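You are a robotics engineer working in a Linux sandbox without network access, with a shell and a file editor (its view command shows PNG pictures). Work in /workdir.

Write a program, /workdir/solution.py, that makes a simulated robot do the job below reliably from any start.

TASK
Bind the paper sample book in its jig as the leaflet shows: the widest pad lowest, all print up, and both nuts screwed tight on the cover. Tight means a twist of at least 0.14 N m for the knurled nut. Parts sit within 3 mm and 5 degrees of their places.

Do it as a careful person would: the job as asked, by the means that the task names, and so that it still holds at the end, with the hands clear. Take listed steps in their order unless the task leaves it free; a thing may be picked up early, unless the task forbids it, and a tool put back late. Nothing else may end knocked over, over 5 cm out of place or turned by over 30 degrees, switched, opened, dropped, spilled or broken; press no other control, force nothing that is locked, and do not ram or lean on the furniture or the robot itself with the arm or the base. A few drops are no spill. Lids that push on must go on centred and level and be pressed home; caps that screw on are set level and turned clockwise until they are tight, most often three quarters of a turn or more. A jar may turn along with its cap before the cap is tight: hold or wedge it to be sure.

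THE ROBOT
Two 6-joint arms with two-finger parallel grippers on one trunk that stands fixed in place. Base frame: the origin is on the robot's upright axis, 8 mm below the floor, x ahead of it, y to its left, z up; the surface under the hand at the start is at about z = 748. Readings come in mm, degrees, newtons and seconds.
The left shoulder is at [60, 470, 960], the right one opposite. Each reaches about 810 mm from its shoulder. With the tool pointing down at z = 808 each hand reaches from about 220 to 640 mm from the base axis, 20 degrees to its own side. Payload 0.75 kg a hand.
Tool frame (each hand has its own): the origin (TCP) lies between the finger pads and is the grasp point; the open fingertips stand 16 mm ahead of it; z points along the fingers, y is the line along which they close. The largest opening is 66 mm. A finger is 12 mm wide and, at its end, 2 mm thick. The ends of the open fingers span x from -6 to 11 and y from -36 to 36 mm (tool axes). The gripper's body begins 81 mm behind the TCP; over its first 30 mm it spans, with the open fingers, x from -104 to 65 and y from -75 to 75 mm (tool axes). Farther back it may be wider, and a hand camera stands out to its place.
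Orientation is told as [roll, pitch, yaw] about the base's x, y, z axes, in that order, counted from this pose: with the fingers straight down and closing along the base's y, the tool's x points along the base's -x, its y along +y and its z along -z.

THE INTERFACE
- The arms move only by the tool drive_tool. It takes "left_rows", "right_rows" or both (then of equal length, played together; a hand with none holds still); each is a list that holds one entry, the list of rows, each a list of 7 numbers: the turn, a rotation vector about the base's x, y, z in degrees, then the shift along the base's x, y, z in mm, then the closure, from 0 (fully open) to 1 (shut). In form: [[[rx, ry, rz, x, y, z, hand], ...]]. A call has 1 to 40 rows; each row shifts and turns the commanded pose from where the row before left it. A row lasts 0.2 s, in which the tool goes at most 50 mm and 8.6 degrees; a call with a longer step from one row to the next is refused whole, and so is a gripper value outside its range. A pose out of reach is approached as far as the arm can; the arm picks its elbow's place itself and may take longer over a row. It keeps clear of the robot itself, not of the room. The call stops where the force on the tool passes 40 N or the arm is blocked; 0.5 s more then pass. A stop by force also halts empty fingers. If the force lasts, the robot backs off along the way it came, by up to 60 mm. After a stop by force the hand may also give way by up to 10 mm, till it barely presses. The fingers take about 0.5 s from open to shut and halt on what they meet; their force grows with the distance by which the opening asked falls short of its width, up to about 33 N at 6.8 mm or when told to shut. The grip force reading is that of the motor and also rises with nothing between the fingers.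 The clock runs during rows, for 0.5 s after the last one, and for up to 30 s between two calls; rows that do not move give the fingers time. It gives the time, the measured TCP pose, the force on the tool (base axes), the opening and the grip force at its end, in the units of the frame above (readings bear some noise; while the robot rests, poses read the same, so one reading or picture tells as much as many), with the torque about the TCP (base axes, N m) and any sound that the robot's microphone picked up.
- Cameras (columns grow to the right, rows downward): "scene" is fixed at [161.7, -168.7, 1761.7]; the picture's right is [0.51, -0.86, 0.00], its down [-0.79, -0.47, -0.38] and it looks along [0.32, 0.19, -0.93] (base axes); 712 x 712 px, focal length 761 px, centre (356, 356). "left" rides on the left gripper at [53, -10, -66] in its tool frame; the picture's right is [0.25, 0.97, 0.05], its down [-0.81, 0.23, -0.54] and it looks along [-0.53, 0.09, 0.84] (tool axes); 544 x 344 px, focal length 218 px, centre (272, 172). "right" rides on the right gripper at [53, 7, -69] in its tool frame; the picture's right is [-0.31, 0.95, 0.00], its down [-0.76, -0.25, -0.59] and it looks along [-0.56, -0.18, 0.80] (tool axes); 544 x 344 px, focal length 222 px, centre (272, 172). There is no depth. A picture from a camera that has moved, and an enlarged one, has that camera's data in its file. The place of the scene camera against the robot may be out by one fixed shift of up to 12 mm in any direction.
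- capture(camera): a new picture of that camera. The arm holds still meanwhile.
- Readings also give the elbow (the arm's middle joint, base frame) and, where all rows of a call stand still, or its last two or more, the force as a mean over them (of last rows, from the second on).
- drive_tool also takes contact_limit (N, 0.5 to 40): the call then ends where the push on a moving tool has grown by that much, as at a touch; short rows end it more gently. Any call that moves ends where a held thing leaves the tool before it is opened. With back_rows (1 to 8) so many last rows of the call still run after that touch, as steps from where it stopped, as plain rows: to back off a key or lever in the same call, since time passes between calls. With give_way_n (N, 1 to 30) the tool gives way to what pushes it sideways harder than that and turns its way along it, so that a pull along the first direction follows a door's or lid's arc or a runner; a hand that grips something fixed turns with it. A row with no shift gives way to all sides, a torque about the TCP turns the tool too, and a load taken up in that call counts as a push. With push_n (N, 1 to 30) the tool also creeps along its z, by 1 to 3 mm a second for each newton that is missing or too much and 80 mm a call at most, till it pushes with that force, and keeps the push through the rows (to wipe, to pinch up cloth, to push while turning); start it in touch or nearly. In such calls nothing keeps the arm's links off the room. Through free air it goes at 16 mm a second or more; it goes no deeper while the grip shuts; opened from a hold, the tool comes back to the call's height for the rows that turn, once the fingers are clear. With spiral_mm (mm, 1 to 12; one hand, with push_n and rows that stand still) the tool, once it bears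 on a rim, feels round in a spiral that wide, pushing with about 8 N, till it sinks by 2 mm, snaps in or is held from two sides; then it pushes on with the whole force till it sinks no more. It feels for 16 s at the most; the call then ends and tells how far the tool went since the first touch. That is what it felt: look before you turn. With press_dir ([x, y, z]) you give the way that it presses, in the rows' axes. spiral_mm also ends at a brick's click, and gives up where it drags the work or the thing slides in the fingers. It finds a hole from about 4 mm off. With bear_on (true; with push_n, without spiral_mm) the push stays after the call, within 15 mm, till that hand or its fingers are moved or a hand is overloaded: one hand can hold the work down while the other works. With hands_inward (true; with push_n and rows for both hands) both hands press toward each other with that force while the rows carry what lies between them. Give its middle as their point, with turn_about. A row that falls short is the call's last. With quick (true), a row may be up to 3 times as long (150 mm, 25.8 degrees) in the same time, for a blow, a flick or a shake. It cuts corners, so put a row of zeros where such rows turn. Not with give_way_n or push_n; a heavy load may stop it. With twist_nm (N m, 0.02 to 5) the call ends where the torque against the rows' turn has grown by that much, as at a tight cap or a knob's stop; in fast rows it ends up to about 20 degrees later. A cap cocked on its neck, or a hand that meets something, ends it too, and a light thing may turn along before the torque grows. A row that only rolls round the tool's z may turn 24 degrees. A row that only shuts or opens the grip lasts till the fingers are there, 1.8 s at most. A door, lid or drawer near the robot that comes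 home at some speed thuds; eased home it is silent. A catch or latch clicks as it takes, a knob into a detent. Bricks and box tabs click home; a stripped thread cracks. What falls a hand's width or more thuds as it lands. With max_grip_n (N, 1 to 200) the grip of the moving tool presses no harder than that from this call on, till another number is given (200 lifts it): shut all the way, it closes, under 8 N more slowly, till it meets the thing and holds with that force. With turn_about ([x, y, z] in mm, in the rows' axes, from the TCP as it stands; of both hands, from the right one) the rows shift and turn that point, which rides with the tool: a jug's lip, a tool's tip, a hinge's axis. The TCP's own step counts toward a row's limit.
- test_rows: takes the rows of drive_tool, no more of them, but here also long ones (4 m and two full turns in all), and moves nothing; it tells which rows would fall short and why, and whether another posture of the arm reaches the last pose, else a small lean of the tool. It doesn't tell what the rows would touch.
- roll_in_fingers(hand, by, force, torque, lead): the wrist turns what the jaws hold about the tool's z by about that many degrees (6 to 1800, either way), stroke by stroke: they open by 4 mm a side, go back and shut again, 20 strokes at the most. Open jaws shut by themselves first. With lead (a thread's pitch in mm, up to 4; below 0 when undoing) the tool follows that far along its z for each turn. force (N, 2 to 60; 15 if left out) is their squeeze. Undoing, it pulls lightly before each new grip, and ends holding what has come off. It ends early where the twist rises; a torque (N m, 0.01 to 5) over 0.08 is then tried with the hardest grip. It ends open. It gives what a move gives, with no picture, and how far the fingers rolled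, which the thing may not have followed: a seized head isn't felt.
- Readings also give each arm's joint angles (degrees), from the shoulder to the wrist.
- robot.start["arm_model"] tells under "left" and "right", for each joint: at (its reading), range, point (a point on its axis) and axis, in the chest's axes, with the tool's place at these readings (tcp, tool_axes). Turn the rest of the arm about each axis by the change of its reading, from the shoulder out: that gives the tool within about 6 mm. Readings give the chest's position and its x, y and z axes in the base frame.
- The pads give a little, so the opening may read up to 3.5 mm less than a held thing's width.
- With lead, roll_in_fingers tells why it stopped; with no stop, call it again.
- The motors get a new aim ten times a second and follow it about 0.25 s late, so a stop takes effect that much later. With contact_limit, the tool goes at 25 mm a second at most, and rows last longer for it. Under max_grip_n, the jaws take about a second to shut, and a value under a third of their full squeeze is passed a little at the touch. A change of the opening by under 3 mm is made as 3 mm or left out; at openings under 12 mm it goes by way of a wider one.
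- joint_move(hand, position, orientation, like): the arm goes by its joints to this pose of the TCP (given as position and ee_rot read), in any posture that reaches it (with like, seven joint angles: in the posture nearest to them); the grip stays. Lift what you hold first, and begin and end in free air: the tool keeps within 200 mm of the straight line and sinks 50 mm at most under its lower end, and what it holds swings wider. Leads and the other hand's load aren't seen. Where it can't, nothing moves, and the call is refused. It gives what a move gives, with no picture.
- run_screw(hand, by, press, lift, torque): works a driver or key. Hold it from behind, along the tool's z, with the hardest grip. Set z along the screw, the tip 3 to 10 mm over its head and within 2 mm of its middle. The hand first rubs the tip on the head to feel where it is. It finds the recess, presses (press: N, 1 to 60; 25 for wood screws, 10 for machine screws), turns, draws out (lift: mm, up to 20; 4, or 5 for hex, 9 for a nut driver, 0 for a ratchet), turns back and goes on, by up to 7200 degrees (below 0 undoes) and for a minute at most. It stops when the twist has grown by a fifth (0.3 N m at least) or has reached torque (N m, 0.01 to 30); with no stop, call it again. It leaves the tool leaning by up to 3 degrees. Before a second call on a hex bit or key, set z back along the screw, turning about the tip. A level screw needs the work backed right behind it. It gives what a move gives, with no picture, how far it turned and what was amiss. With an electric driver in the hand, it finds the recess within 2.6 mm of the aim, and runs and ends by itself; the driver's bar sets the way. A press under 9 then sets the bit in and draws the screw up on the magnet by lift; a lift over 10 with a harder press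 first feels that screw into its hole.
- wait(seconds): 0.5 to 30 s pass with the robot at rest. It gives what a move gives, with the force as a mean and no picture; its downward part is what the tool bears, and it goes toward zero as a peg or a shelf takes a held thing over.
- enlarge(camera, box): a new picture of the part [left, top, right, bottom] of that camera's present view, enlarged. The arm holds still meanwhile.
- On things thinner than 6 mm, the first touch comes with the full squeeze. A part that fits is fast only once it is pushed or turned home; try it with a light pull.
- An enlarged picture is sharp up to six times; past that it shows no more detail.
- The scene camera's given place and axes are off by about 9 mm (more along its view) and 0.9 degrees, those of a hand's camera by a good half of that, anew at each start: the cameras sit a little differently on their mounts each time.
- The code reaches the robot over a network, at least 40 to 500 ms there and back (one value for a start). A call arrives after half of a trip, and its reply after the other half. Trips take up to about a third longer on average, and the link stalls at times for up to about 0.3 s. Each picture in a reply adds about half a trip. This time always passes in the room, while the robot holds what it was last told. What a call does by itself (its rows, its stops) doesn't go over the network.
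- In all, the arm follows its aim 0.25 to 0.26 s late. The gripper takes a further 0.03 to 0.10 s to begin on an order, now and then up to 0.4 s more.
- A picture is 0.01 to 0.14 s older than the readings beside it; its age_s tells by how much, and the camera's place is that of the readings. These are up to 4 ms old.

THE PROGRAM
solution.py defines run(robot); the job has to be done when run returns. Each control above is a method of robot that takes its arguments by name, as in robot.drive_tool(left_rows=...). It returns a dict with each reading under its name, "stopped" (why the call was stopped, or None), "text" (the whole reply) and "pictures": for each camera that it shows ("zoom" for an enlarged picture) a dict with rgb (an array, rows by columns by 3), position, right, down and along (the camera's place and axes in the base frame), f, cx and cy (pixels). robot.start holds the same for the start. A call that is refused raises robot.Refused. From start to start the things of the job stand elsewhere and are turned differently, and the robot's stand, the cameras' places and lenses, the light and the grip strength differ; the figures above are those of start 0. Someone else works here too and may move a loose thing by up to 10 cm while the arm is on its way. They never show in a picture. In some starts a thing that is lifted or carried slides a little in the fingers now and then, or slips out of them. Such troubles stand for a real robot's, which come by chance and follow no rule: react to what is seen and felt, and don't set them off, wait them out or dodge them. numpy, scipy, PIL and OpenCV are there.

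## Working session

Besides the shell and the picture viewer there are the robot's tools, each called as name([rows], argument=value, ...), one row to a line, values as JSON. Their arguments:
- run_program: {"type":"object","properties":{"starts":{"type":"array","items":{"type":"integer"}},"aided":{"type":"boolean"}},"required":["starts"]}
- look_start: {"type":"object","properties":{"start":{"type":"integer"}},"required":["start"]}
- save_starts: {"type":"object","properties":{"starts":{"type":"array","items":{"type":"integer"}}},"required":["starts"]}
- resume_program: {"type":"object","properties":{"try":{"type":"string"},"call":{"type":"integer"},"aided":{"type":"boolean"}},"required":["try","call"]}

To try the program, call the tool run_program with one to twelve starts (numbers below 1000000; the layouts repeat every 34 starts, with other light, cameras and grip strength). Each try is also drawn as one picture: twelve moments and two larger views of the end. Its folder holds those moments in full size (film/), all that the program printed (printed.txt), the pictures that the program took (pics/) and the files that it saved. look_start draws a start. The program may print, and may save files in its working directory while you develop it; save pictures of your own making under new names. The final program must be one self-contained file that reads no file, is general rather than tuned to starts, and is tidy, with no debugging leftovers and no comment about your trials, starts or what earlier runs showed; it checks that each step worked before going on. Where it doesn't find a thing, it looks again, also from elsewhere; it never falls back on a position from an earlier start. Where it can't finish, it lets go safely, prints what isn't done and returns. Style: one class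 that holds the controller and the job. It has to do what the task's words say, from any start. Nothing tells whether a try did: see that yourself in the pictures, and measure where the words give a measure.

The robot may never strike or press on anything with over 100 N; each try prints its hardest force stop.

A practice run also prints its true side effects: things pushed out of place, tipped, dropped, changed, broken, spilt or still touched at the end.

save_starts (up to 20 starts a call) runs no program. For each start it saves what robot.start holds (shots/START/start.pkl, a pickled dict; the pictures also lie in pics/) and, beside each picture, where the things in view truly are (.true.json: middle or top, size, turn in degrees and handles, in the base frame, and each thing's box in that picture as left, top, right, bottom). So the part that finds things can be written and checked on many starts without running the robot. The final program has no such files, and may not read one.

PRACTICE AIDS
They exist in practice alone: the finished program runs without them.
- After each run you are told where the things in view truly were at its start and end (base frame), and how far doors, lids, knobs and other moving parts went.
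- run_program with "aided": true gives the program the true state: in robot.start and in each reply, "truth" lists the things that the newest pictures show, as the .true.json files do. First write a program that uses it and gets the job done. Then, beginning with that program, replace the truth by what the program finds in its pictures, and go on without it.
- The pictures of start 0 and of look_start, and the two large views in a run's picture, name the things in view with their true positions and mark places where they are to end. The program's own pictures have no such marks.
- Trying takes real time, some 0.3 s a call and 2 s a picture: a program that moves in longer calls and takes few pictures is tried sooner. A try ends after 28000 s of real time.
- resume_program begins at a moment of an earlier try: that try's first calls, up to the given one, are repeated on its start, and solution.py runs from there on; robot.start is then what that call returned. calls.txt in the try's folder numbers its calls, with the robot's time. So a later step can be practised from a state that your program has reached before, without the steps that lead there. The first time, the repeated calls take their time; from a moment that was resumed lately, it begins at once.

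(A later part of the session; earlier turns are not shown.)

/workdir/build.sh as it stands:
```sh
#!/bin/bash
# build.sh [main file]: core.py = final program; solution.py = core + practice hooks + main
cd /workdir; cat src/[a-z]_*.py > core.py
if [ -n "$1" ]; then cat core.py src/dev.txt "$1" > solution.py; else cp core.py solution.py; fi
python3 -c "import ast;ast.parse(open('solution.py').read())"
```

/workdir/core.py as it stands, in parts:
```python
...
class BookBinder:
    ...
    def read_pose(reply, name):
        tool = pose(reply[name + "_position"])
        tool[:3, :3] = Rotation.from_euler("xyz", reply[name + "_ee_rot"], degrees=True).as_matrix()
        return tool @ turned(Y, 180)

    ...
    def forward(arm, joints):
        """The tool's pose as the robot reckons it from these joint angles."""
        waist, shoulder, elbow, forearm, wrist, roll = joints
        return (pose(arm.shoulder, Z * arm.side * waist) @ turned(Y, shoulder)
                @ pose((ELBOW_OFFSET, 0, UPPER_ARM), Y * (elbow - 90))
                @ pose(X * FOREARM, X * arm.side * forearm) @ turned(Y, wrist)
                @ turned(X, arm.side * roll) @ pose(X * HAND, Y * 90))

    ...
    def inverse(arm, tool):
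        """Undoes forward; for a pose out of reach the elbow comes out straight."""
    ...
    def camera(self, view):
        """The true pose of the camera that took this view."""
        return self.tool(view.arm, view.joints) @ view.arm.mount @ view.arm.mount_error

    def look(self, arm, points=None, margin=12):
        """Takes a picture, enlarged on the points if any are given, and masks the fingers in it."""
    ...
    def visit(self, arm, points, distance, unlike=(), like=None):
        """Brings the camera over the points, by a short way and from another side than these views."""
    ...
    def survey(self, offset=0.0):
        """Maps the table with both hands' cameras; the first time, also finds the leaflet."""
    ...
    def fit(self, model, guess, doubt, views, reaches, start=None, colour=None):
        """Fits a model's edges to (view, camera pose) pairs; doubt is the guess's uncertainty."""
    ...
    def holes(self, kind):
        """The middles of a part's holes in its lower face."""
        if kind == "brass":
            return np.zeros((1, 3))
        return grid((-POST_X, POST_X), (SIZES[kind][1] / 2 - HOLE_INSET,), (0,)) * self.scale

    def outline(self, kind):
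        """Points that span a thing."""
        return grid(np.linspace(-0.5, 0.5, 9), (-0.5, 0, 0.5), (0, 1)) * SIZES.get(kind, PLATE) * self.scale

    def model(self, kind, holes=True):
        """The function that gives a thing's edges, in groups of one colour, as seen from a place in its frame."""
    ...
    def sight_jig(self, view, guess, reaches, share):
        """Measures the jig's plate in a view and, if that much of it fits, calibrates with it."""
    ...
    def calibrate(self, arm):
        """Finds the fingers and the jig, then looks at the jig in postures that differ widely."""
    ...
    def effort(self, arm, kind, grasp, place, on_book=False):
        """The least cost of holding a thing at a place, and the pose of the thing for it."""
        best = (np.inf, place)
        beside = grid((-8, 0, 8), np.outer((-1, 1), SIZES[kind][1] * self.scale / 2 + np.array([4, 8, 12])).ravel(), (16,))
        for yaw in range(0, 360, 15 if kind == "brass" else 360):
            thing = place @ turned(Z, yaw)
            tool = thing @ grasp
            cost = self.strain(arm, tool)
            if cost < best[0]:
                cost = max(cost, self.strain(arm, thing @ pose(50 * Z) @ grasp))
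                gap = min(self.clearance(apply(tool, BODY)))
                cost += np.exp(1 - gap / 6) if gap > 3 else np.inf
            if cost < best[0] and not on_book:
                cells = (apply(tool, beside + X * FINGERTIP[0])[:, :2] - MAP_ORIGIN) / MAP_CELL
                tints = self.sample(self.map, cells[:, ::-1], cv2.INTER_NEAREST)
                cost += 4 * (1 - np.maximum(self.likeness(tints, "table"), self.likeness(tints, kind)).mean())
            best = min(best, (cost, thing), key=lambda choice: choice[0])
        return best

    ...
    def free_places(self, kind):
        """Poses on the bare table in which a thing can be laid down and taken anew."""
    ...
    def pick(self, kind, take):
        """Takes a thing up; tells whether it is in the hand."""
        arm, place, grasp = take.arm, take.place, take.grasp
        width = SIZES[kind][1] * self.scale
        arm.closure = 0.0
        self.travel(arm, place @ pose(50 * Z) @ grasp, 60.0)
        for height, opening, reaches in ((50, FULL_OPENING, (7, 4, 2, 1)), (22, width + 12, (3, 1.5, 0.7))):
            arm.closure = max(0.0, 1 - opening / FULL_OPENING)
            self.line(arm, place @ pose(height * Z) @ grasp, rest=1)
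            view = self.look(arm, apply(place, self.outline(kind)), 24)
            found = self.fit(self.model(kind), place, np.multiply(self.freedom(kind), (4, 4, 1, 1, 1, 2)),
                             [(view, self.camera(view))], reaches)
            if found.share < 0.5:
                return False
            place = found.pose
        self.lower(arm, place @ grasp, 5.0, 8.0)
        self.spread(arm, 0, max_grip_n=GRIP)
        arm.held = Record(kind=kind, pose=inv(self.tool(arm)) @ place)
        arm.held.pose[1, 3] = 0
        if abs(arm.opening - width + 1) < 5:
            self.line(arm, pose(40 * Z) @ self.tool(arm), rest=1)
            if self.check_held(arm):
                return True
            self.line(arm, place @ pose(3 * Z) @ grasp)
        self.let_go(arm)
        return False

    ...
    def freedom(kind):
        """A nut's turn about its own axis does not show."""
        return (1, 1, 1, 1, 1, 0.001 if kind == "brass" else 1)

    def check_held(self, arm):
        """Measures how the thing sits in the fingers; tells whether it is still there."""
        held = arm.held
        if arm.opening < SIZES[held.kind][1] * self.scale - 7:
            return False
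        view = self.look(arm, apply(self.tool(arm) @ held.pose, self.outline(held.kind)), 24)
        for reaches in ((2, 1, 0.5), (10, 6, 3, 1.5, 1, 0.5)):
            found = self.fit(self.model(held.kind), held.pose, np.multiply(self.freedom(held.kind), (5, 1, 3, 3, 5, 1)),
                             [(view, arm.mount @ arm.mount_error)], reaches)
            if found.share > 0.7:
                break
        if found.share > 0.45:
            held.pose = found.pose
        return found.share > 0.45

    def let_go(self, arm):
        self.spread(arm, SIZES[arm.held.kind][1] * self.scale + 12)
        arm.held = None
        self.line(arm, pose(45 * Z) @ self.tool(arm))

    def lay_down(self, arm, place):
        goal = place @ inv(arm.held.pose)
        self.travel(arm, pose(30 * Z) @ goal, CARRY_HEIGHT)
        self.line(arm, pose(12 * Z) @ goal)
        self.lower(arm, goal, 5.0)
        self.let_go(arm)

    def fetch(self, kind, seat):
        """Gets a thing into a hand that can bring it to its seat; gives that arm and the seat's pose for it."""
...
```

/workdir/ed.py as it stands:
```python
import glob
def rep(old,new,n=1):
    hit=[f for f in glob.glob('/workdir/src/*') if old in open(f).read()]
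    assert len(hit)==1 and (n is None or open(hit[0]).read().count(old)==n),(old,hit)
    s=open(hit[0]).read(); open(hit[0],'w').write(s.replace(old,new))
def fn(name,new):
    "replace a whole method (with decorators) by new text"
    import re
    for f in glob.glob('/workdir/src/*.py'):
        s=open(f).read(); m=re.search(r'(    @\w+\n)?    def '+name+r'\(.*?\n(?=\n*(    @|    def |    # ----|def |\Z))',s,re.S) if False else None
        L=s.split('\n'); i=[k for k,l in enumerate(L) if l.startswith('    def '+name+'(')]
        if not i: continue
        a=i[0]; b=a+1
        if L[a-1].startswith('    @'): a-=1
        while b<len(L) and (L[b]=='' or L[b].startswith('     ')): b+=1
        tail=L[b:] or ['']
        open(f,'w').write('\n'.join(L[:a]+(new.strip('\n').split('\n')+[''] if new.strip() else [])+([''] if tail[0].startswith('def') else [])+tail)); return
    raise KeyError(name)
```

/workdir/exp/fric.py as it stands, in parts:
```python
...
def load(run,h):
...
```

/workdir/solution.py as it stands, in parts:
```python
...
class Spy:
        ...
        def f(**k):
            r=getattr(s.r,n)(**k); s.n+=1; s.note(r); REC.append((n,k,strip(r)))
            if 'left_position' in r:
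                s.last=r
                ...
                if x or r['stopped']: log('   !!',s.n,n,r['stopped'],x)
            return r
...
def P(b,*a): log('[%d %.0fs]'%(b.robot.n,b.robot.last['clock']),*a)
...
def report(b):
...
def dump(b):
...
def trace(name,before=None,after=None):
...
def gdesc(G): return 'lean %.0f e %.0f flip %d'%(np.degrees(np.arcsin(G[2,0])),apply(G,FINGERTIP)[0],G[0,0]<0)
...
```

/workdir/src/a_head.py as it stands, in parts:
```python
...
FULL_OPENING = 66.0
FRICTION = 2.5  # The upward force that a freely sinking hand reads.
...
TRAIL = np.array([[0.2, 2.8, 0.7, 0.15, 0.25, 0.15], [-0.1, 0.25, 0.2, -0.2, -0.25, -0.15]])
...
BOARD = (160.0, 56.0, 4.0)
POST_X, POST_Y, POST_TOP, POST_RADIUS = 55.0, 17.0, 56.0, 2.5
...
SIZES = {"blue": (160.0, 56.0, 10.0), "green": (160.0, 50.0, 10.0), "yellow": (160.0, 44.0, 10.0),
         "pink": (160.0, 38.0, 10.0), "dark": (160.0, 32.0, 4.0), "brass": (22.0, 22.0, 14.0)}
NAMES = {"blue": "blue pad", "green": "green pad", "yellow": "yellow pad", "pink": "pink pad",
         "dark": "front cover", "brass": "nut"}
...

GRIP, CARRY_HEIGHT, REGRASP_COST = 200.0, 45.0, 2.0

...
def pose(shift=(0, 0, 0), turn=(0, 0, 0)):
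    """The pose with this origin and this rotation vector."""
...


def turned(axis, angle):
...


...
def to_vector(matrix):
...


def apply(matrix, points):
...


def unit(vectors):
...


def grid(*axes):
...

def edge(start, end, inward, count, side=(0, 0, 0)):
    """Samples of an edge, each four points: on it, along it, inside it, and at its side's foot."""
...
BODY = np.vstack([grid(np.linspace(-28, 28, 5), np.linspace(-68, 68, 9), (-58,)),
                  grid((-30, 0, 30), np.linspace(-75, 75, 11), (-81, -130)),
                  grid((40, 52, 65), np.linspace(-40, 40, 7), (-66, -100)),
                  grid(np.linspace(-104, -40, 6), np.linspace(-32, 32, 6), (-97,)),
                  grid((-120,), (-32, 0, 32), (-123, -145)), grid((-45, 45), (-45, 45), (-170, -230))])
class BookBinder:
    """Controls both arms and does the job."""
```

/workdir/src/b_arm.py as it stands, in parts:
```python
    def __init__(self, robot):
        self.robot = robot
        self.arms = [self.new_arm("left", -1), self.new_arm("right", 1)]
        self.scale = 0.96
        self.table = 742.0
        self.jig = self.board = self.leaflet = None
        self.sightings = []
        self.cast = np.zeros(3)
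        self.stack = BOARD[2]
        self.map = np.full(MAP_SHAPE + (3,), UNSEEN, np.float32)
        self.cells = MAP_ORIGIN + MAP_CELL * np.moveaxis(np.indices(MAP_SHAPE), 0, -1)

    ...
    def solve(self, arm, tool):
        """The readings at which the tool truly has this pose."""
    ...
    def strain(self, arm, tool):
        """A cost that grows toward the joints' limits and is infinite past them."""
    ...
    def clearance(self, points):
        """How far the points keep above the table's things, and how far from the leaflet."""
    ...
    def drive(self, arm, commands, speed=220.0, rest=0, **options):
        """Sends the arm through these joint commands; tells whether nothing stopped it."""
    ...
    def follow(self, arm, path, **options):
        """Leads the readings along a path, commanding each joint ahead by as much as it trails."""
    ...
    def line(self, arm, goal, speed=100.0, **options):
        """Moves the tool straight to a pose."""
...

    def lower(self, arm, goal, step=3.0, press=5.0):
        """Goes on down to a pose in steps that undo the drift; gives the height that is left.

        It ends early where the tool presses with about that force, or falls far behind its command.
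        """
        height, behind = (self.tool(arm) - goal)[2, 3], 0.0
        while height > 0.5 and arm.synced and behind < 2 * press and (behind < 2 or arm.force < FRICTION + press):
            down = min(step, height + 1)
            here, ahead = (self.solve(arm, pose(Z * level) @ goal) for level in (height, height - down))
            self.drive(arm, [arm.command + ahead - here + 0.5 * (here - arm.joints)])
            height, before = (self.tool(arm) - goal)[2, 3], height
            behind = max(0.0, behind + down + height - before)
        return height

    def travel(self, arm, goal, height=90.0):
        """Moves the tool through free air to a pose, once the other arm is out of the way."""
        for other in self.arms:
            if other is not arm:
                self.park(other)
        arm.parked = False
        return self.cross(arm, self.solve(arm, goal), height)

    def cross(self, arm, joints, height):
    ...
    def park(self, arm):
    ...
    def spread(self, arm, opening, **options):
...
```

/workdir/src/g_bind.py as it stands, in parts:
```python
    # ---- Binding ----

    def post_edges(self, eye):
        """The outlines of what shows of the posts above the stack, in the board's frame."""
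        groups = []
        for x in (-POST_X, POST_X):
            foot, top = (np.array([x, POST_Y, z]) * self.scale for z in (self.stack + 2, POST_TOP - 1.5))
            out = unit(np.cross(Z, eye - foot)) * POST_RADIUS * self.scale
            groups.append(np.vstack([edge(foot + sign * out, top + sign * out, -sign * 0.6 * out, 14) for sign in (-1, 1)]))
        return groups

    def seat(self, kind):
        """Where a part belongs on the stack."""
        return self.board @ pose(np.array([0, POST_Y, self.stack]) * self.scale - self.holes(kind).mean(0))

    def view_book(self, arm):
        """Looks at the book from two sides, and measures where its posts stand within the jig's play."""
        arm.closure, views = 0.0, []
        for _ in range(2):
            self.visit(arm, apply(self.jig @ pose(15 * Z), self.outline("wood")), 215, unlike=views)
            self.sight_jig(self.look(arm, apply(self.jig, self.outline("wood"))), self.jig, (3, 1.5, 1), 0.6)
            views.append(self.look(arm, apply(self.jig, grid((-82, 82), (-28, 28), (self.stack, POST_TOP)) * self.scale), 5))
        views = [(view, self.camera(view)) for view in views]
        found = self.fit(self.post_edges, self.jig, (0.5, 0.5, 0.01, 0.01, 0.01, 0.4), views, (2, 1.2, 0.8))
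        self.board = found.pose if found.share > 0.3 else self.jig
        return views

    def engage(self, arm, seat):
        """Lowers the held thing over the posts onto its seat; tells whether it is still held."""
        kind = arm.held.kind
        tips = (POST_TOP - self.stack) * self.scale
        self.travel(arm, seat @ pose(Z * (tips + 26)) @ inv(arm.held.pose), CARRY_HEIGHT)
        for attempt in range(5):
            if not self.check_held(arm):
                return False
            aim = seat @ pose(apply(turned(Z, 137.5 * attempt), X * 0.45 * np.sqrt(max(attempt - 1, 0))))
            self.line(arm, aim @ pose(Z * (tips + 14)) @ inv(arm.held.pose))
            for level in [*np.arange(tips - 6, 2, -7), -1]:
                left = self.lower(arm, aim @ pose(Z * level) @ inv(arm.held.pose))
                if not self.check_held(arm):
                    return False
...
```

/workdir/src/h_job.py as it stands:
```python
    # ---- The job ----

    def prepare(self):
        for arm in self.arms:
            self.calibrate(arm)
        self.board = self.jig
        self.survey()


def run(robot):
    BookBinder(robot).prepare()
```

```bash
cd /workdir; cat > /tmp/e1.py <<'EOF'
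import sys; sys.path.insert(0,'/workdir')
from ed import *
fn('lower','''
    def lower(self, arm, goal, step=3.0, press=5.0):
        """Goes on down to a pose in steps that undo the drift; gives the height that is left.

        It ends early where the tool presses with about that force, or falls far behind its command.
        """
        height, behind = (self.tool(arm) - goal)[2, 3], 0.0
        while height > 0.5 and arm.synced and behind < 3 * press and (behind < 2 or arm.force < FRICTION + press):
            down = min(step, height + 1)
            here, ahead = (self.solve(arm, pose(Z * level) @ goal) for level in (height, height - down))
            command = arm.command + ahead - here + 0.5 * (here - arm.joints)
            if ahead[1] > here[1]:
                command[1] = max(command[1], ahead[1] - 2 * TRAIL[1, 1])
            self.drive(arm, [command])
            height, before = (self.tool(arm) - goal)[2, 3], height
            behind = max(0.0, behind + down + height - before)
        return height

    def relax(self, arm):
        """Takes back the part of the command that only presses."""
        self.drive(arm, [np.clip(arm.command, arm.joints - TRAIL[0], arm.joints - TRAIL[1])])
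''')
rep('''        self.lower(arm, place @ grasp, 5.0, 8.0)
        self.spread(arm, 0, max_grip_n=GRIP)
''','''        self.lower(arm, place @ grasp, 5.0, 8.0)
        self.relax(arm)
        self.spread(arm, 0)
''')
rep('''            if self.check_held(arm):
                return True
            self.line(arm, place @ pose(3 * Z) @ grasp)
''','''            if self.check_held(arm):
                return True
            if self.holds(arm):
                self.line(arm, place @ pose(3 * Z) @ grasp)
''')
rep('''        held = arm.held
        if arm.opening < SIZES[held.kind][1] * self.scale - 7:
            return False
''','''        held = arm.held
        if not self.holds(arm):
            return False
''')
rep('''    def check_held(self, arm):''','''    def holds(self, arm):
        return abs(arm.opening + 1 - SIZES[arm.held.kind][1] * self.scale) < 6

    def check_held(self, arm):''')
rep("        if abs(arm.opening - width + 1) < 5:\n","        if self.holds(arm):\n")
rep('''    def let_go(self, arm):
''','''    def let_go(self, arm):
        self.relax(arm)
''')
rep("GRIP, CARRY_HEIGHT, REGRASP_COST = 200.0, 45.0, 2.0","""PITCH, START_TURN = 0.8, 40.0
TWIST = 0.21  # N m; the nuts need 0.14.
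CARRY_HEIGHT, REGRASP_COST = 45.0, 2.0""")
rep("        self.stack = BOARD[2]\n","        self.stack, self.bare_posts = BOARD[2], [-POST_X, POST_X]\n")
fn('lay_down','''
    def lay_down(self, arm, place):
        if self.travel(arm, pose(30 * Z) @ place @ inv(arm.held.pose), CARRY_HEIGHT) and self.check_held(arm):
            self.line(arm, pose(12 * Z) @ place @ inv(arm.held.pose))
        if self.holds(arm):
            self.lower(arm, place @ inv(arm.held.pose), 5.0)
        self.let_go(arm)
''')
rep('''                cost = max(cost, self.strain(arm, thing @ pose(50 * Z) @ grasp))
''','''                cost = max(cost, self.strain(arm, thing @ pose(50 * Z) @ grasp))
                if on_book and kind == "brass":
                    cost = max(cost, self.strain(arm, thing @ turned(Z, -START_TURN) @ grasp))
''')
open('/workdir/src/g_bind.py','w').write('''    # ---- Binding ----

    def post_edges(self, eye):
        """The outlines of the bare posts' upper ends, in the board's frame."""
        groups = []
        for x in self.bare_posts:
            foot, top = grid((x,), (POST_Y,), (min(self.stack + 12, POST_TOP - 6), POST_TOP - 1.5)) * self.scale
            out = unit(np.cross(Z, eye - foot)) * POST_RADIUS * self.scale
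            groups.append(np.vstack([edge(foot + side, top + side, -0.6 * side, 14) for side in (-out, out)]))
        return groups

    def seat(self, kind, post=0.0):
        """Where a part belongs on the stack, or a nut on its post."""
        return self.board @ pose(np.array([post, POST_Y, self.stack]) * self.scale - self.holes(kind).mean(0))

    def view_book(self, arm):
        """Looks at the book from two sides, and measures where its posts stand within the jig's play."""
        arm.closure, views = 0.0, []
        top = apply(self.jig, grid((-82, 82), (-28, 28), (self.stack, POST_TOP + 12)) * self.scale)
        for _ in range(2):
            self.visit(arm, apply(self.jig @ pose(15 * Z), self.outline("wood")), 215, unlike=views)
            self.sight_jig(self.look(arm, apply(self.jig, self.outline("wood"))), self.jig, (3, 1.5, 1), 0.6)
            views.append(self.look(arm, top, 5))
        views = [(view, self.camera(view)) for view in views]
        found = self.fit(self.post_edges, self.jig, (0.5, 0.5, 0.01, 0.01, 0.01, 0.4), views, (2, 1.2, 0.8))
        if found.share > 0.3:
            self.board = found.pose
        return views

    def engage(self, arm, seat):
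        """Lowers the held thing over the posts, as far as it goes unturned; tells whether that worked."""
        kind = arm.held.kind
        tips = (POST_TOP - self.stack) * self.scale
        home = tips - 1.4 if kind == "brass" else 3.5
        self.travel(arm, seat @ pose(Z * (tips + 26)) @ inv(arm.held.pose), CARRY_HEIGHT)
        height, misses = np.inf, 0
        for _ in range(40):
            if not (arm.synced and self.check_held(arm)):
                return False
            before, height = height, apply(inv(seat) @ self.tool(arm) @ arm.held.pose, self.holes(kind))[:, 2].max()
            if height < home:
                return True
            aim = seat @ pose(apply(turned(Z, 137.5 * misses), X * 0.45 * np.sqrt(misses % 9)))
            goal = aim @ inv(arm.held.pose)
            if height > before - 2:
                self.line(arm, pose(Z * (tips + 24 if height > tips - 4 else height + 7)) @ goal)
                height, misses = np.inf, misses + 1
                continue
            if height > tips + 14:
                self.line(arm, pose(Z * (tips + 14)) @ goal)
            self.lower(arm, pose(Z * max(min(height, tips + 1) - 7, -1)) @ goal)
        raise RuntimeError(f"the {NAMES[kind]} does not go over the posts")

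    def put_on(self, kind, post=0.0):
        """Puts a thing over the posts, a nut with a first turn; gives its pose as seen afterwards."""
        for _ in range(5):
            arm, seat = self.fetch(kind, self.seat(kind, post))
            if self.engage(arm, seat) and kind == "brass":
                nut = self.tool(arm) @ arm.held.pose
                self.line(arm, seat @ pose(Z * ((nut - seat)[2, 3] - 1), -Z * START_TURN) @ inv(arm.held.pose))
            self.let_go(arm)
            found = self.check_seat(arm, kind, post)
            if found is not None:
                return found
        raise RuntimeError(f"the {NAMES[kind]} does not stay on the posts")

    def check_seat(self, arm, kind, post=0.0):
        """The pose of a thing on the posts, or None if it is not there."""
        views, seat = self.view_book(arm), self.seat(kind, post) @ pose(Z * 3 * (kind == "brass"))
        found = self.fit(self.model(kind), seat, np.multiply(self.freedom(kind), (2, 2, 4, 3, 3, 2)), views, (5, 3, 2, 1))
        if found.share > 0.5 and (np.abs(to_vector(inv(seat) @ found.pose)) < (2.5, 2.5, 5, 8, 8, 3)).all():
            return found.pose
        return None

    def add(self, kind):
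        """Puts a pad or the cover on the stack."""
        self.put_on(kind)
        self.stack += SIZES[kind][2]

    # ---- Screwing ----

    def longest_stroke(self, seat):
        """The arm, the grasp and the nut's yaws, clockwise, that make the longest stroke at a post."""
        choices = []
        for arm, lean in product(self.arms, range(0, 46, 5)):
            grasp = self.grasp("brass", 0, lean, 0)
            tools = [seat @ pose(8 * Z, -Z * yaw) @ grasp for yaw in range(0, 360, 5)]
            easy = [self.strain(arm, tool) < 1 and min(self.clearance(apply(tool, BODY))) > 15 for tool in tools]
            for run, in ndimage.find_objects(ndimage.label(easy * 2)[0]):
                yaws = 5 * np.arange(run.start, run.stop)
                choices.append((np.ptp(yaws) - lean, Record(arm=arm, grasp=grasp, yaws=yaws)))
        if not choices:
            raise RuntimeError("a post cannot be reached")
        return max(choices, key=lambda choice: choice[0])[1]

    def turn_nut(self, nut, arm, grasp, yaws, turn):
        """Turns a nut about that far, stroke by stroke; gives how far it went if it got tight, else None."""
        def tool(yaw, rise):
            return nut @ pose(Z * (rise - PITCH * done / 360), -Z * yaw) @ grasp

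        done, opening = 0, SIZES["brass"][1] * self.scale + 14
        arm.closure = 1 - opening / FULL_OPENING
        self.travel(arm, tool(yaws[0], 35))
        while True:
            self.line(arm, tool(yaws[0], 8))
            height = self.lower(arm, tool(yaws[0], 0), 4.0)
            self.spread(arm, 0)
            free = self.follow(arm, [self.solve(arm, tool(yaw, height - 1)) for yaw in yaws[1:]], twist_nm=TWIST)
            done += np.ptp(yaws)
            self.relax(arm)
            self.spread(arm, opening)
            if not free or done >= turn:
                self.line(arm, pose(45 * Z) @ self.tool(arm))
                return not free
            self.follow(arm, [self.solve(arm, tool(yaw, 14)) for yaw in yaws[::-1]])

    def fasten(self, post):
        """Sets a nut on a post and screws it down until it twice stops the hand on the cover."""
        nut = self.put_on("brass", post)
        stroke, stops = self.longest_stroke(self.seat("brass", post)), 0
        for _ in range(9):
            seat = self.seat("brass", post)
            offset = (inv(seat) @ nut)[:3, 3]
            loose = (offset[2] - 1) / PITCH * 360 - np.ptp(stroke.yaws)
            yaws, turn = (stroke.yaws, loose) if loose > 0 else (stroke.yaws[:19], 900)
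            stops = stops + 1 if self.turn_nut(seat @ pose(offset), stroke.arm, stroke.grasp, yaws, turn) else 0
            nut = self.check_seat(stroke.arm, "brass", post)
            if nut is None:
                raise RuntimeError("a nut came off its post")
            if stops > 1 and (nut - seat)[2, 3] < 1.5:
                self.bare_posts.remove(post)
                return
        raise RuntimeError("a nut does not get tight")

''')
open('/workdir/src/h_job.py','w').write('''    # ---- The job ----

    def prepare(self):
        for arm in self.arms:
            self.calibrate(arm)
        self.board = self.jig
        self.survey()
        self.view_book(min(self.arms, key=lambda arm: arm.parked))

    def withdraw(self):
        """Lays down what a hand still holds and takes both hands out of the way."""
        for arm in sorted(self.arms, key=lambda arm: arm.parked):
            if arm.held:
                kind, grasp = arm.held.kind, inv(arm.held.pose)
                places = [self.effort(arm, kind, grasp, place) for place in self.free_places(kind)]
                self.lay_down(arm, min(places, key=lambda choice: choice[0])[1])
            self.park(arm)

    def bind(self):
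        steps = [("finding the jig and the leaflet", self.prepare)]
        steps += [(f"adding the {NAMES[kind]}", partial(self.add, kind)) for kind in SIZES if kind != "brass"]
        steps += [(f"fastening the {side} nut", partial(self.fasten, post))
                  for side, post in zip(("left", "right"), self.bare_posts)]
        try:
            while steps:
                steps[0][1]()
                del steps[0]
            print("The book is bound and both nuts are tight.")
        except (RuntimeError, self.robot.Refused) as trouble:
            print(f"Stopped: {trouble}. Not done: {', '.join(name for name, _ in steps)}.")
        try:
            self.withdraw()
        except (ValueError, self.robot.Refused) as trouble:
            print(f"The hands are not clear: {trouble}.")


def run(robot):
    BookBinder(robot).bind()
''')
EOF
python3 /tmp/e1.py
cat >> src/dev.txt <<'EOF'

def nuts(b): return [(t['centre'],t['yaw']) for t in b.robot.last.get('truth') or [] if t['name']=='knurled nut']
def _drv2(b,r,arm,*a,**k):
    who=[f.name for f in traceback.extract_stack(limit=5)]
    if 'turn_nut' in who and NUT[0] is not None:
        v=inv(NUT[0][0])@b.tool(arm)@inv(NUT[0][1])
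        P(b,'     nut',who[2],v[:3,3],'tilt',np.degrees(v[:2,2]),'yaw %.0f'%np.degrees(np.arctan2(v[0,1],v[0,0])),'lag2 %.2f F'%(arm.joints-arm.command)[1],b.robot.last[arm.name+'_force'],'T',arm.torque,arm.opening)
NUT=[None]
trace('drive',after=_drv2)
trace('turn_nut',before=lambda b,nut,arm,grasp,yaws,turn:(NUT.__setitem__(0,(nut,grasp)),P(b,'TURN',arm.name,gdesc(grasp),yaws[[0,-1]],turn)),after=lambda b,r,*a:P(b,'TURNED',r))
trace('check_seat',after=lambda b,r,arm,kind,post=0.:P(b,'SEAT',kind,None if r is None else to_vector(inv(b.seat(kind,post))@r)))
trace('prepare',after=lambda b,r:(report(b),dump(b)))
trace('add',after=lambda b,r,k:(P(b,'ADDED',k),dump(b)))
trace('fasten',after=lambda b,r,k:(P(b,'FASTENED',k),dump(b)))
trace('withdraw',before=lambda b:(P(b,'WITHDRAW'),dump(b)))
EOF
cat > exp/full.py <<'EOF'
def main(b): b.bind()
EOF
cat > exp/m4.py <<'EOF'
RESUME=('021_start7',528)
def main(b):
    b.bare_posts=[-POST_X,POST_X]
    b.fasten(-POST_X); b.fasten(POST_X); b.withdraw()
EOF
./build.sh exp/m4.py
```

```text
(no output)
```

resume_program(try="021_start7", call=528, aided=true)

```text
start 7: the program ran to its end; ended at 911 s after 93 calls; force stops 1, the hardest at 46 N; side effects: sb back was pushed out of place; picture: runs/025_start7/film.png
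truly, at the start (base frame, mm): sample pad middle [342.0, 39.0, 744.0], turned 61.0 degrees; sample pad middle [392.0, 264.0, 757.0], turned 99.0 degrees; sample pad middle [641.0, 364.0, 744.0], turned -81.0 degrees; sample pad middle [439.0, -324.0, 753.0], turned -138.0 degrees; front cover middle [546.0, -44.0, 741.0], turned 77.0 degrees; knurled nut middle [391.0, 6.0, 746.0], turned 143.0 degrees; knurled nut middle [606.0, -271.0, 746.0], turned 52.0 degrees; paper rest middle [448.0, 324.0, 745.0], turned -88.0 degrees; back board middle [462.0, 41.0, 774.0], turned -91.0 degrees; paper rest middle [429.0, -216.0, 745.0], turned -125.0 degrees; leaflet middle [722.0, 27.0, 873.0], turned -92.0 degrees
truly, at the end (base frame, mm): sample pad middle [454.0, 138.0, 759.0], turned 140.0 degrees; sample pad middle [452.0, 138.0, 769.0], turned 141.0 degrees; sample pad middle [450.0, 137.0, 779.0], turned 141.0 degrees; sample pad middle [448.0, 137.0, 788.0], turned 141.0 degrees; front cover middle [446.0, 136.0, 796.0], turned 141.0 degrees; knurled nut middle [484.0, 99.0, 812.0], turned -166.0 degrees; knurled nut middle [606.0, -271.0, 746.0], turned 52.0 degrees; back board middle [454.0, 141.0, 777.0], turned 140.0 degrees; paper rest middle [431.0, -214.0, 745.0], turned -125.0 degrees; leaflet middle [722.0, 27.0, 873.0], turned -92.0 degrees; paper rest middle [448.0, 324.0, 745.0], turned -88.0 degrees; dinosaur skull middle [444.0, -568.0, 766.0], turned -119.0 degrees; horn piece middle [399.0, -650.0, 771.0], turned -119.0 degrees; neck frill middle [476.0, -626.0, 782.0], turned -119.0 degrees; small leg frame middle [524.0, -653.0, 795.0], turned -119.0 degrees; leg holder middle [500.0, -639.0, 746.0], turned -119.0 degrees
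EXC RuntimeError('a nut came off its post')
```

```bash
cd /workdir; cat runs/025_start7/log.txt | cut -c1-200
```

```text
[533 704s]   fit 1 measure share 0.99 hits 135 moved [-1.5   0.4   0.87 -0.18 -0.52 -0.  ]
[533 704s] PLAN brass [386.5    6.4  738.65  -0.18  -0.52  -0.  ] left lean 15 e 0 flip 0 cost 0.23 direct
[537 721s]   fit 2 pick share 0.74 hits 56 moved [-0.19 -0.73 -0.68 -0.02  0.85  0.  ]
[539 723s]   fit 3 pick share 0.84 hits 63 moved [-0.25  0.1  -0.13  0.1  -0.21  0.  ]
[548 731s]   fit 4 check_held share 0.84 hits 47 moved [ 0.05 -0.29  0.36 -0.34  0.22  0.  ]
[548 731s] PICK brass True 19.9 [-0.69 -0.29  1.   -0.23  0.41 -0.13]
[550 742s]      holes [ 1.    0.68 25.88] lag2 1.73 Fz -0.5 follow
[551 742s]   fit 5 check_held share 0.55 hits 30 moved [ 0.   -0.04 -0.03 -0.   -0.56 -0.  ]
[551 742s]   fit 6 check_held share 0.55 hits 30 moved [-0.01 -0.   -0.07  0.19 -0.5   0.  ]
[552 743s]      holes [-0.61 -0.12 13.6 ] lag2 0.33 Fz 0.6 follow
[553 744s]      holes [-0.45  0.14 10.7 ] lag2 0.39 Fz 2.5 lower
[554 745s]      holes [1.15 0.75 7.62] lag2 0.52 Fz 2.2 lower
[555 746s]      holes [1.51 0.61 5.34] lag2 0.52 Fz 1.8 lower
[556 746s]      holes [1.26 0.5  3.54] lag2 0.40 Fz 1.9 lower
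[557 747s]      holes [0.45 0.21 1.05] lag2 0.18 Fz 3.0 lower
[558 748s]      holes [-0.98 -0.42 -3.26] lag2 0.25 Fz 1.2 lower
[559 749s]      holes [-0.98 -0.42 -3.46] lag2 -0.07 Fz 5.3 lower
[560 750s]      holes [-0.67 -0.18 -3.56] lag2 -0.38 Fz 8.9 lower
[561 750s]   fit 7 check_held share 0.48 hits 25 moved [ 0.83  0.36  1.15  1.11 -2.29 -0.  ]
[561 750s]   fit 8 check_held share 0.35 hits 18 moved [-0.47  0.08 -4.67  3.27 -8.88  0.01]
[561 750s] ENGAGED False
[570 760s]   fit 11 view_book share 0.32 hits 36 moved [ 0.09  0.21  0.   -0.    0.    0.11]
[570 760s] BOARD [ 0.09  0.21  0.   -0.    0.    0.11]
[570 760s]   fit 12 check_seat share 0.99 hits 135 moved [ 0.1  -0.17  1.49 -0.19 -0.62  0.  ]
[570 760s] SEAT brass [ 0.1  -0.17  4.49 -0.19 -0.62  0.  ]
[570 760s] TURN left lean 0 e 0 flip 0 [325 660] 1235.1637759231232
[572 766s]      nut follow [0.46 1.11 9.07] tilt [-0.15 -0.14] yaw -35 lag2 0.26 F [2.3, -1.8, 2.3] T 0.02 34.7
[573 767s]      nut lower [ 0.63 -0.33  4.88] tilt [-0.07 -0.08] yaw -35 lag2 0.17 F [2.9, -2.5, 2.4] T -0.01 34.7
[574 768s]      nut lower [0.84 0.28 1.38] tilt [-0.15 -0.14] yaw -35 lag2 0.15 F [1.8, -2.3, 3.6] T -0.04 34.7
[575 769s]      nut lower [ 0.44 -0.04 -1.22] tilt [-0.16 -0.14] yaw -35 lag2 0.04 F [2.6, -2.6, 2.1] T 0.03 34.7
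[576 770s]      nut spread [-0.46 -0.36 -2.71] tilt [ 0.07 -0.1 ] yaw -35 lag2 0.11 F [-3.3, 3.4, 2.5] T 0.0 19.9
[578 786s]      nut follow [1.04 1.04 0.68] tilt [ 0.09 -0.15] yaw -60 lag2 1.77 F [8.1, -7.3, 3.3] T 0.05 19.9
[579 787s]      nut relax [1.05 1.13 0.68] tilt [ 0.09 -0.15] yaw -60 lag2 1.79 F [0.6, -0.5, 0.5] T 0.02 19.9
[580 788s]      nut spread [1.38 0.82 0.68] tilt [ 0.   -0.11] yaw -60 lag2 1.77 F [-1.6, 0.5, -1.0] T -0.01 34.7
[582 803s]      nut follow [-0.31  0.28  8.97] tilt [0.28 0.44] yaw -35 lag2 2.54 F [9.7, -8.4, -1.0] T -0.04 34.7
[583 804s]      nut follow [0.38 0.91 7.27] tilt [0.03 0.12] yaw -35 lag2 3.15 F [11.3, -10.1, -1.9] T -0.03 34.7
[584 805s]      nut lower [-0.55  0.1   1.48] tilt [0.09 0.04] yaw -35 lag2 0.65 F [4.3, -3.1, 2.2] T 0.01 34.7
[585 806s]      nut lower [0.34 0.93 0.38] tilt [-0.17 -0.28] yaw -35 lag2 0.25 F [2.5, -1.5, 2.5] T -0.04 34.7
[586 807s]      nut lower [-0.06  0.41 -1.71] tilt [-0.17 -0.28] yaw -35 lag2 0.04 F [3.1, -2.2, 2.4] T -0.04 34.7
[587 808s]      nut spread [-0.3   0.39 -1.91] tilt [-0.09 -0.22] yaw -35 lag2 0.11 F [3.0, -3.3, 2.2] T -0.01 19.9
[589 823s]      nut follow [-1.37  2.73 -1.8 ] tilt [ 0.27 -0.25] yaw -61 lag2 1.89 F [5.3, -2.6, 0.5] T 0.06 19.9
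[590 824s]      nut relax [-1.2   2.83 -1.91] tilt [ 0.13 -0.28] yaw -60 lag2 1.83 F [10.5, -6.9, 3.4] T -0.04 19.9
[591 825s]      nut spread [-1.09  2.14 -1.91] tilt [ 0.13 -0.06] yaw -60 lag2 1.88 F [-2.0, 2.4, -2.1] T -0.01 35.9
[593 840s]      nut follow [-0.86  0.06  6.87] tilt [0.42 0.42] yaw -35 lag2 2.58 F [8.0, -6.3, -1.4] T -0.03 35.9
[594 842s]      nut follow [-0.08  0.62  7.07] tilt [0.17 0.09] yaw -35 lag2 3.05 F [12.3, -9.1, -2.3] T -0.03 35.9
[595 842s]      nut lower [-0.55 -1.29  0.29] tilt [0.09 0.04] yaw -35 lag2 0.45 F [4.8, -3.7, 1.7] T -0.01 35.9
[596 843s]      nut lower [-0.35 -1.04 -0.21] tilt [ 0.07 -0.11] yaw -35 lag2 0.04 F [-1.3, 1.9, 2.2] T 0.0 35.9
[597 844s]      nut lower [ 0.5  -1.48 -3.62] tilt [-0.04  0.2 ] yaw -35 lag2 0.20 F [-9.9, 8.9, 0.8] T 0.03 35.9
[598 845s]      nut spread [ 0.14 -0.98 -4.12] tilt [0.1  0.18] yaw -35 lag2 0.35 F [-5.4, 3.9, 0.0] T 0.0 19.9
[600 861s]      nut follow [ 0.8  -0.16 -4.62] tilt [0.18 0.03] yaw -60 lag2 1.92 F [-1.5, 1.4, -0.4] T 0.04 19.9
[601 862s]      nut relax [ 0.8  -0.16 -4.62] tilt [0.18 0.03] yaw -60 lag2 1.92 F [6.7, -6.3, 0.3] T -0.01 19.9
[602 863s]      nut spread [ 1.29 -0.16 -4.62] tilt [-0.04  0.03] yaw -60 lag2 1.86 F [7.1, -6.9, -0.8] T 0.0 35.9
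[604 878s]      nut follow [-1.69 -1.34  5.78] tilt [0.52 0.63] yaw -35 lag2 2.41 F [-0.5, -0.3, -2.2] T 0.01 35.9
[605 879s]      nut follow [-0.44 -0.15  5.98] tilt [0.1  0.18] yaw -35 lag2 2.89 F [6.8, -6.1, -2.8] T 0.02 35.9
[606 880s]      nut lower [0.74 0.57 3.78] tilt [-0.17 -0.29] yaw -35 lag2 0.27 F [0.2, -0.7, 1.8] T 0.01 35.9
[607 880s]      nut lower [1.42 1.74 3.08] tilt [-0.41 -0.47] yaw -35 lag2 0.03 F [2.4, -2.7, 2.6] T -0.01 35.9
[608 881s]      nut lower [ 0.23  0.27 -1.22] tilt [-0.15 -0.14] yaw -35 lag2 -0.05 F [2.7, -2.2, 3.1] T 0.05 35.9
[609 882s]      nut lower [ 0.13 -0.04 -3.21] tilt [-0.15 -0.14] yaw -35 lag2 -0.18 F [2.8, -2.1, 3.4] T -0.01 35.9
[610 883s]      nut spread [-0.59 -0.39 -4.11] tilt [ 0.14 -0.04] yaw -35 lag2 -0.03 F [-2.6, 3.0, 2.0] T 0.03 19.9
[612 900s]      nut follow [-0.59  0.97 -4.41] tilt [0.36 0.16] yaw -60 lag2 2.13 F [10.1, -7.3, 2.3] T 0.06 19.5
[613 901s]      nut relax [-0.55  0.99 -4.41] tilt [0.31 0.07] yaw -60 lag2 2.04 F [1.0, -0.5, 0.1] T -0.03 19.5
[614 902s]      nut spread [-0.42  0.87 -4.42] tilt [0.22 0.12] yaw -60 lag2 2.02 F [3.2, -3.0, -1.7] T -0.02 35.5
[615 903s]      nut follow [-1.65 -0.19 39.45] tilt [0.51 0.42] yaw -60 lag2 2.86 F [-1.4, 1.4, -4.8] T -0.01 35.5
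[615 903s] TURNED False
[621 910s]   fit 15 view_book share 0.27 hits 30 moved [ 0.09 -0.06  0.    0.    0.   -0.29]
[621 910s] BOARD [ 0.01  0.32 -0.08 -0.    0.    0.1 ]
[621 910s]   fit 16 check_seat share 0.24 hits 32 moved [ 0.63 -0.71 -4.78 -4.05 -2.86 -0.  ]
[621 910s] SEAT brass None
Traceback (most recent call last):
  File "solution.py", line 1206, in run
    try: main(b)
         ~~~~^^^
  File "solution.py", line 1248, in main
    b.fasten(-POST_X); b.fasten(POST_X); b.withdraw()
    ~~~~~~~~^^^^^^^^^
  File "solution.py", line 1214, in g
    r=f(b,*a,**k)
  File "solution.py", line 1084, in fasten
    raise RuntimeError("a nut came off its post")
RuntimeError: a nut came off its post
[621 910s] end cpu 4
```

View /workdir/runs/025_start7/film.png

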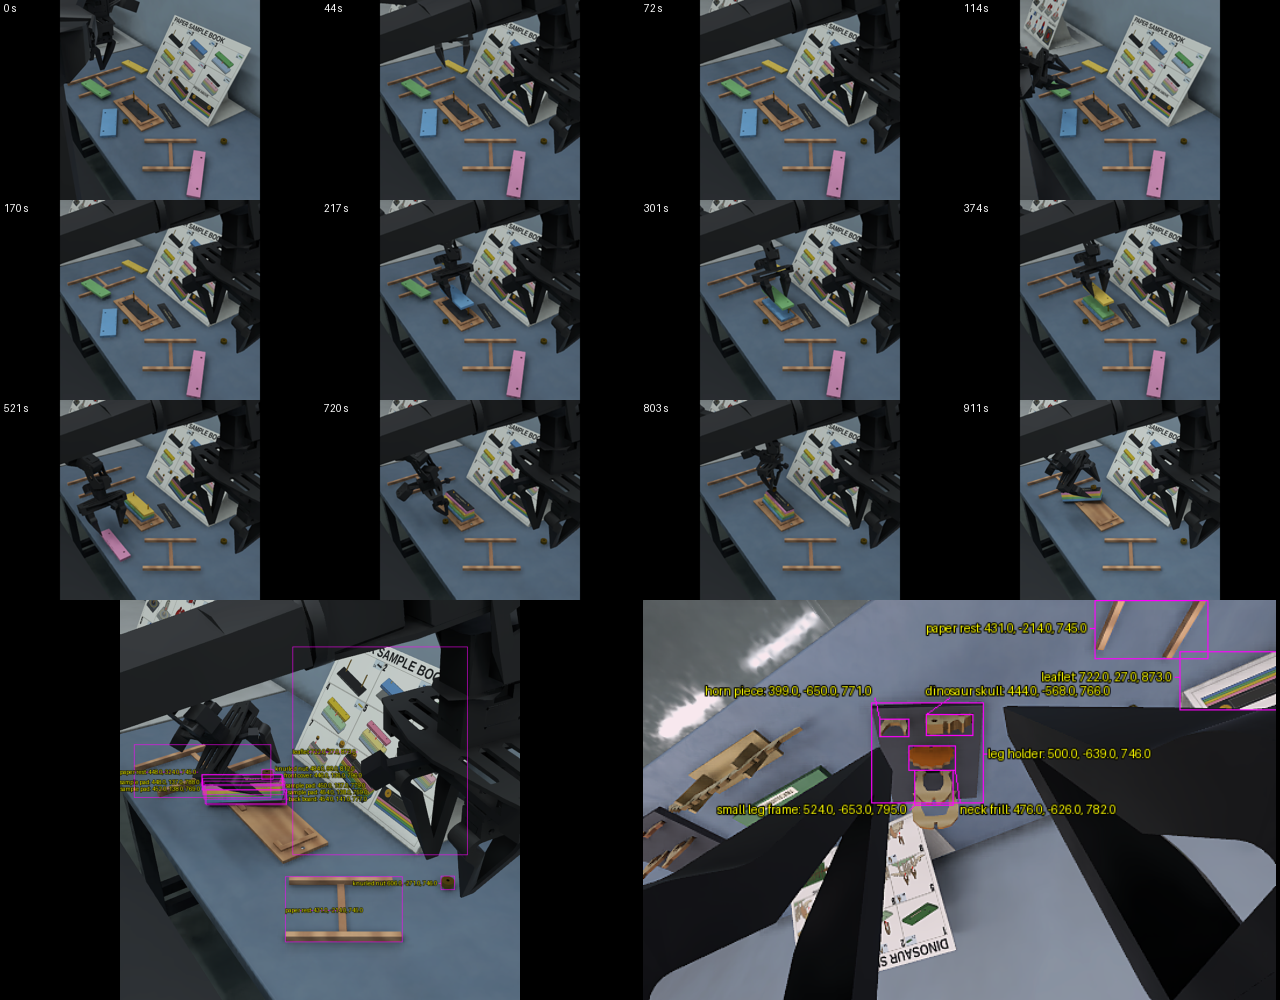

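```bash
cd /workdir
cat > exp/lags.py <<'EOF'
import sys,pickle; sys.path.insert(0,'/workdir')
from core import *
np.set_printoptions(precision=2,suppress=True,linewidth=200)
for d in sys.argv[1:]:
    R=pickle.load(open('/workdir/runs/%s/rec.pkl'%d,'rb')); b=BookBinder(Record(start=R[0][2]))
    for arm in b.arms:
        h=arm.name; C=None; D=[]; FT=[]
        for n,k,r in R[1:]:
            if n=='joint_move' and k['hand']==h: C=b.read_pose({h+'_position':k['position'],h+'_ee_rot':k['orientation']},h)
            if n=='drive_tool' and h+'_rows' in k and C is not None:
                Q=[b.inverse(arm,C)]
                for row in k[h+'_rows'][0]:
                    C=C.copy(); C[:3,:3]=pose(turn=row[:3])[:3,:3]@C[:3,:3]; C[:3,3]+=row[3:6]
                    if any(row[:6]): Q.append(b.inverse(arm,C))
                if r['stopped'] or 'out of reach' in r['text']: C=None; continue
                q=b.inverse(arm,b.read_pose(r,h))
                if len(Q)>3: D.append(np.r_[Q[-1]-Q[-2],Q[-2]-Q[-3],q-Q[-1],q])
                T=b.forward(arm,q); J=np.array([np.r_[(b.forward(arm,q+e*.01)-T)[:3,3]*.001*5730,to_vector(b.forward(arm,q+e*.01)@inv(T))[3:]*100] for e in np.eye(6)])
                FT.append(np.r_[J@np.r_[r[h+'_force'],r[h+'_torque']],q-Q[-1]])
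        D=np.array(D); FT=np.array(FT); print(d,h,len(D),'K',np.array([np.polyfit(FT[:,6+j],FT[:,j],1)[0] for j in range(6)]))
        for j in (1,2,3,4):
            o=[]
            for lo,hi in((-90,0),(0,25),(25,70)):
                for s in(-1,1):
                    m=(s*D[:,j]>.2)&(s*D[:,6+j]>.2)&(D[:,19]>lo)&(D[:,19]<hi); o.append('%5.2f±%.2f(%2d)'%(D[m,12+j].mean(),D[m,12+j].std(),m.sum()) if m.any() else ' '*14)
            print('   J%d'%(j+1),*o)
EOF
python3 exp/lags.py 021_start1 021_start2 021_start7 $(ls runs | grep -E "^01[34]_")
```

```text
021_start1 left 46 K [ 1.68  0.85  1.69  0.08 -0.24 -0.01]
   J2  1.35±0.00( 1)                                               2.94±0.24( 7)  0.22±0.21( 9)
   J3                 0.32±0.00( 1)                                1.02±0.50( 7)  0.26±0.34( 5)
   J4  0.27±0.00( 1)                                              -0.05±0.16( 5) -0.13±0.00( 1)
   J5                -0.32±0.00( 1)                                0.30±0.32( 7) -0.30±0.28( 8)
021_start1 right 36 K [0.91 0.76 1.97 0.14 0.81 0.01]
   J2                                               0.20±0.00( 1)  3.27±0.20( 4)  0.68±0.20( 2)
   J3                                              -0.14±0.00( 1)  0.05±0.12( 3) -0.50±0.37( 5)
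   J4                               -0.17±0.00( 1)                 0.11±0.06( 2) -0.11±0.18( 4)
   J5                                                              0.41±0.21( 5)  0.22±0.09( 3)
021_start2 left 55 K [0.94 1.29 1.43 0.05 0.5  0.01]
   J2  1.80±0.00( 1)                 2.48±0.00( 1)  0.26±0.00( 1)  3.10±0.43( 8)  0.36±0.19(11)
   J3                -0.25±0.00( 1)  0.66±0.00( 1) -0.08±0.00( 1)  0.56±0.83( 8) -0.25±0.32( 6)
   J4 -0.18±0.00( 1)                -0.02±0.00( 1)  1.01±0.72( 2)  0.06±0.36( 7) -0.53±0.19( 2)
   J5                -0.11±0.00( 1)  0.02±0.00( 1) -0.08±0.00( 1)  0.25±0.22(10) -0.14±0.55( 8)
021_start2 right 56 K [0.24 1.16 1.36 0.12 0.94 0.01]
   J2                                               0.57±0.60( 4)  2.78±0.27(10)  0.29±0.22(13)
   J3                                               0.53±0.00( 1)  0.85±0.22( 9)  0.06±0.33( 6)
   J4                                0.39±0.28( 3)  1.40±0.00( 1) -0.04±0.27( 5) -0.12±0.28( 6)
   J5                                0.11±0.27( 2)                 0.20±0.15(10) -0.29±0.22( 9)
021_start7 left 80 K [0.84 1.19 1.71 0.11 0.37 0.03]
   J2  1.62±0.00( 1)                               -0.13±0.03( 2)  2.99±0.29(16)  0.14±0.26(20)
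   J3                                               0.00±0.11( 2)  0.93±0.44(18) -0.34±0.27( 6)
   J4                -0.18±0.00( 1) -0.52±0.00( 1) -0.99±0.00( 1)  0.20±0.32( 8) -0.16±0.16( 3)
   J5                 0.06±0.00( 1)                                0.22±0.26(17) -0.25±0.32(17)
021_start7 right 46 K [0.44 1.4  2.3  0.02 1.13 0.03]
   J2                                2.07±0.00( 1)  0.28±0.08( 3)  2.99±0.22( 4)  0.53±0.13( 5)
   J3                                0.62±0.16( 2) -0.20±0.00( 1)  0.67±0.21( 2) -0.08±0.31( 2)
   J4                                              -0.21±0.14( 3)  0.02±0.32( 3) -0.11±0.19( 3)
   J5                                0.13±0.12( 4) -0.14±0.13( 2)  0.14±0.25( 6)  0.02±0.24( 3)
013_start14 left 17 K [-0.01  0.18  2.63 -0.02 -0.45  0.03]
   J2  1.32±0.00( 1)                                                                           
   J3                                               0.01±0.00( 1)                              
   J4                                0.04±0.00( 1)                                             
   J5                -0.55±0.00( 1)                                                            
013_start14 right 16 K [ 0.2   0.94  3.19  0.22 -1.58  0.05]
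   J2                                                                             0.49±0.00( 1)
   J3                                                              0.70±0.00( 1)  0.18±0.40( 2)
   J4                                                              0.32±0.14( 3)  0.62±0.00( 1)
   J5                                                              0.37±0.21( 3) -0.01±0.00( 1)
013_start30 left 17 K [ 0.18  0.23  2.26 -0.13  0.86 -0.  ]
   J2                                                                                          
   J3                                                                                          
   J4                                                                                          
   J5                                                                                          
013_start30 right 17 K [ 0.17  0.54  2.76 -0.14 -1.55  0.02]
   J2                                                                             0.27±0.18( 3)
   J3                                                              1.40±0.00( 1) -0.33±0.03( 2)
   J4                                                              0.10±0.14( 2) -0.30±0.17( 2)
   J5                                                              0.54±0.06( 2) -0.51±0.00( 1)
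013_start7 left 17 K [ 0.56 -0.03  3.9  -0.04 -1.17 -0.01]
   J2  1.63±0.00( 1)                                0.06±0.01( 2)                 0.36±0.00( 1)
   J3  0.87±0.00( 1)                               -0.16±0.15( 2)  0.85±0.00( 1)               
   J4                -0.04±0.00( 1) -0.25±0.00( 1) -0.86±0.00( 1) -0.05±0.00( 1)               
   J5                -0.46±0.00( 1)                                              -0.17±0.00( 1)
013_start7 right 17 K [ 0.86  0.16  4.09 -0.01 -0.12  0.  ]
   J2                                                                             0.27±0.03( 2)
   J3                                                              0.71±0.00( 1)               
   J4                                                             -0.02±0.21( 3) -0.35±0.00( 1)
   J5                                                              0.35±0.00( 1) -0.33±0.27( 2)
014_start7 left 52 K [ 0.81  1.03  3.21  0.13 -0.07  0.01]
   J2  1.76±0.00( 1)                                0.08±0.05( 2)  2.89±0.25( 5)  0.08±0.41(17)
   J3  0.69±0.00( 1)                               -0.10±0.02( 2)  0.98±0.30( 6)  0.14±0.26( 6)
   J4                -0.15±0.00( 1)  0.16±0.00( 1) -0.50±0.00( 1) -0.03±0.10( 4) -0.08±0.21( 6)
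   J5                -0.11±0.00( 1)                                0.15±0.31(15) -0.34±0.36( 6)
014_start7 right 17 K [ 0.77  0.25  3.04 -0.16 -0.12  0.05]
   J2                                                                                          
   J3                                                                                          
   J4                                                             -0.20±0.00( 1)  0.19±0.00( 1)
   J5                                                                                          
```

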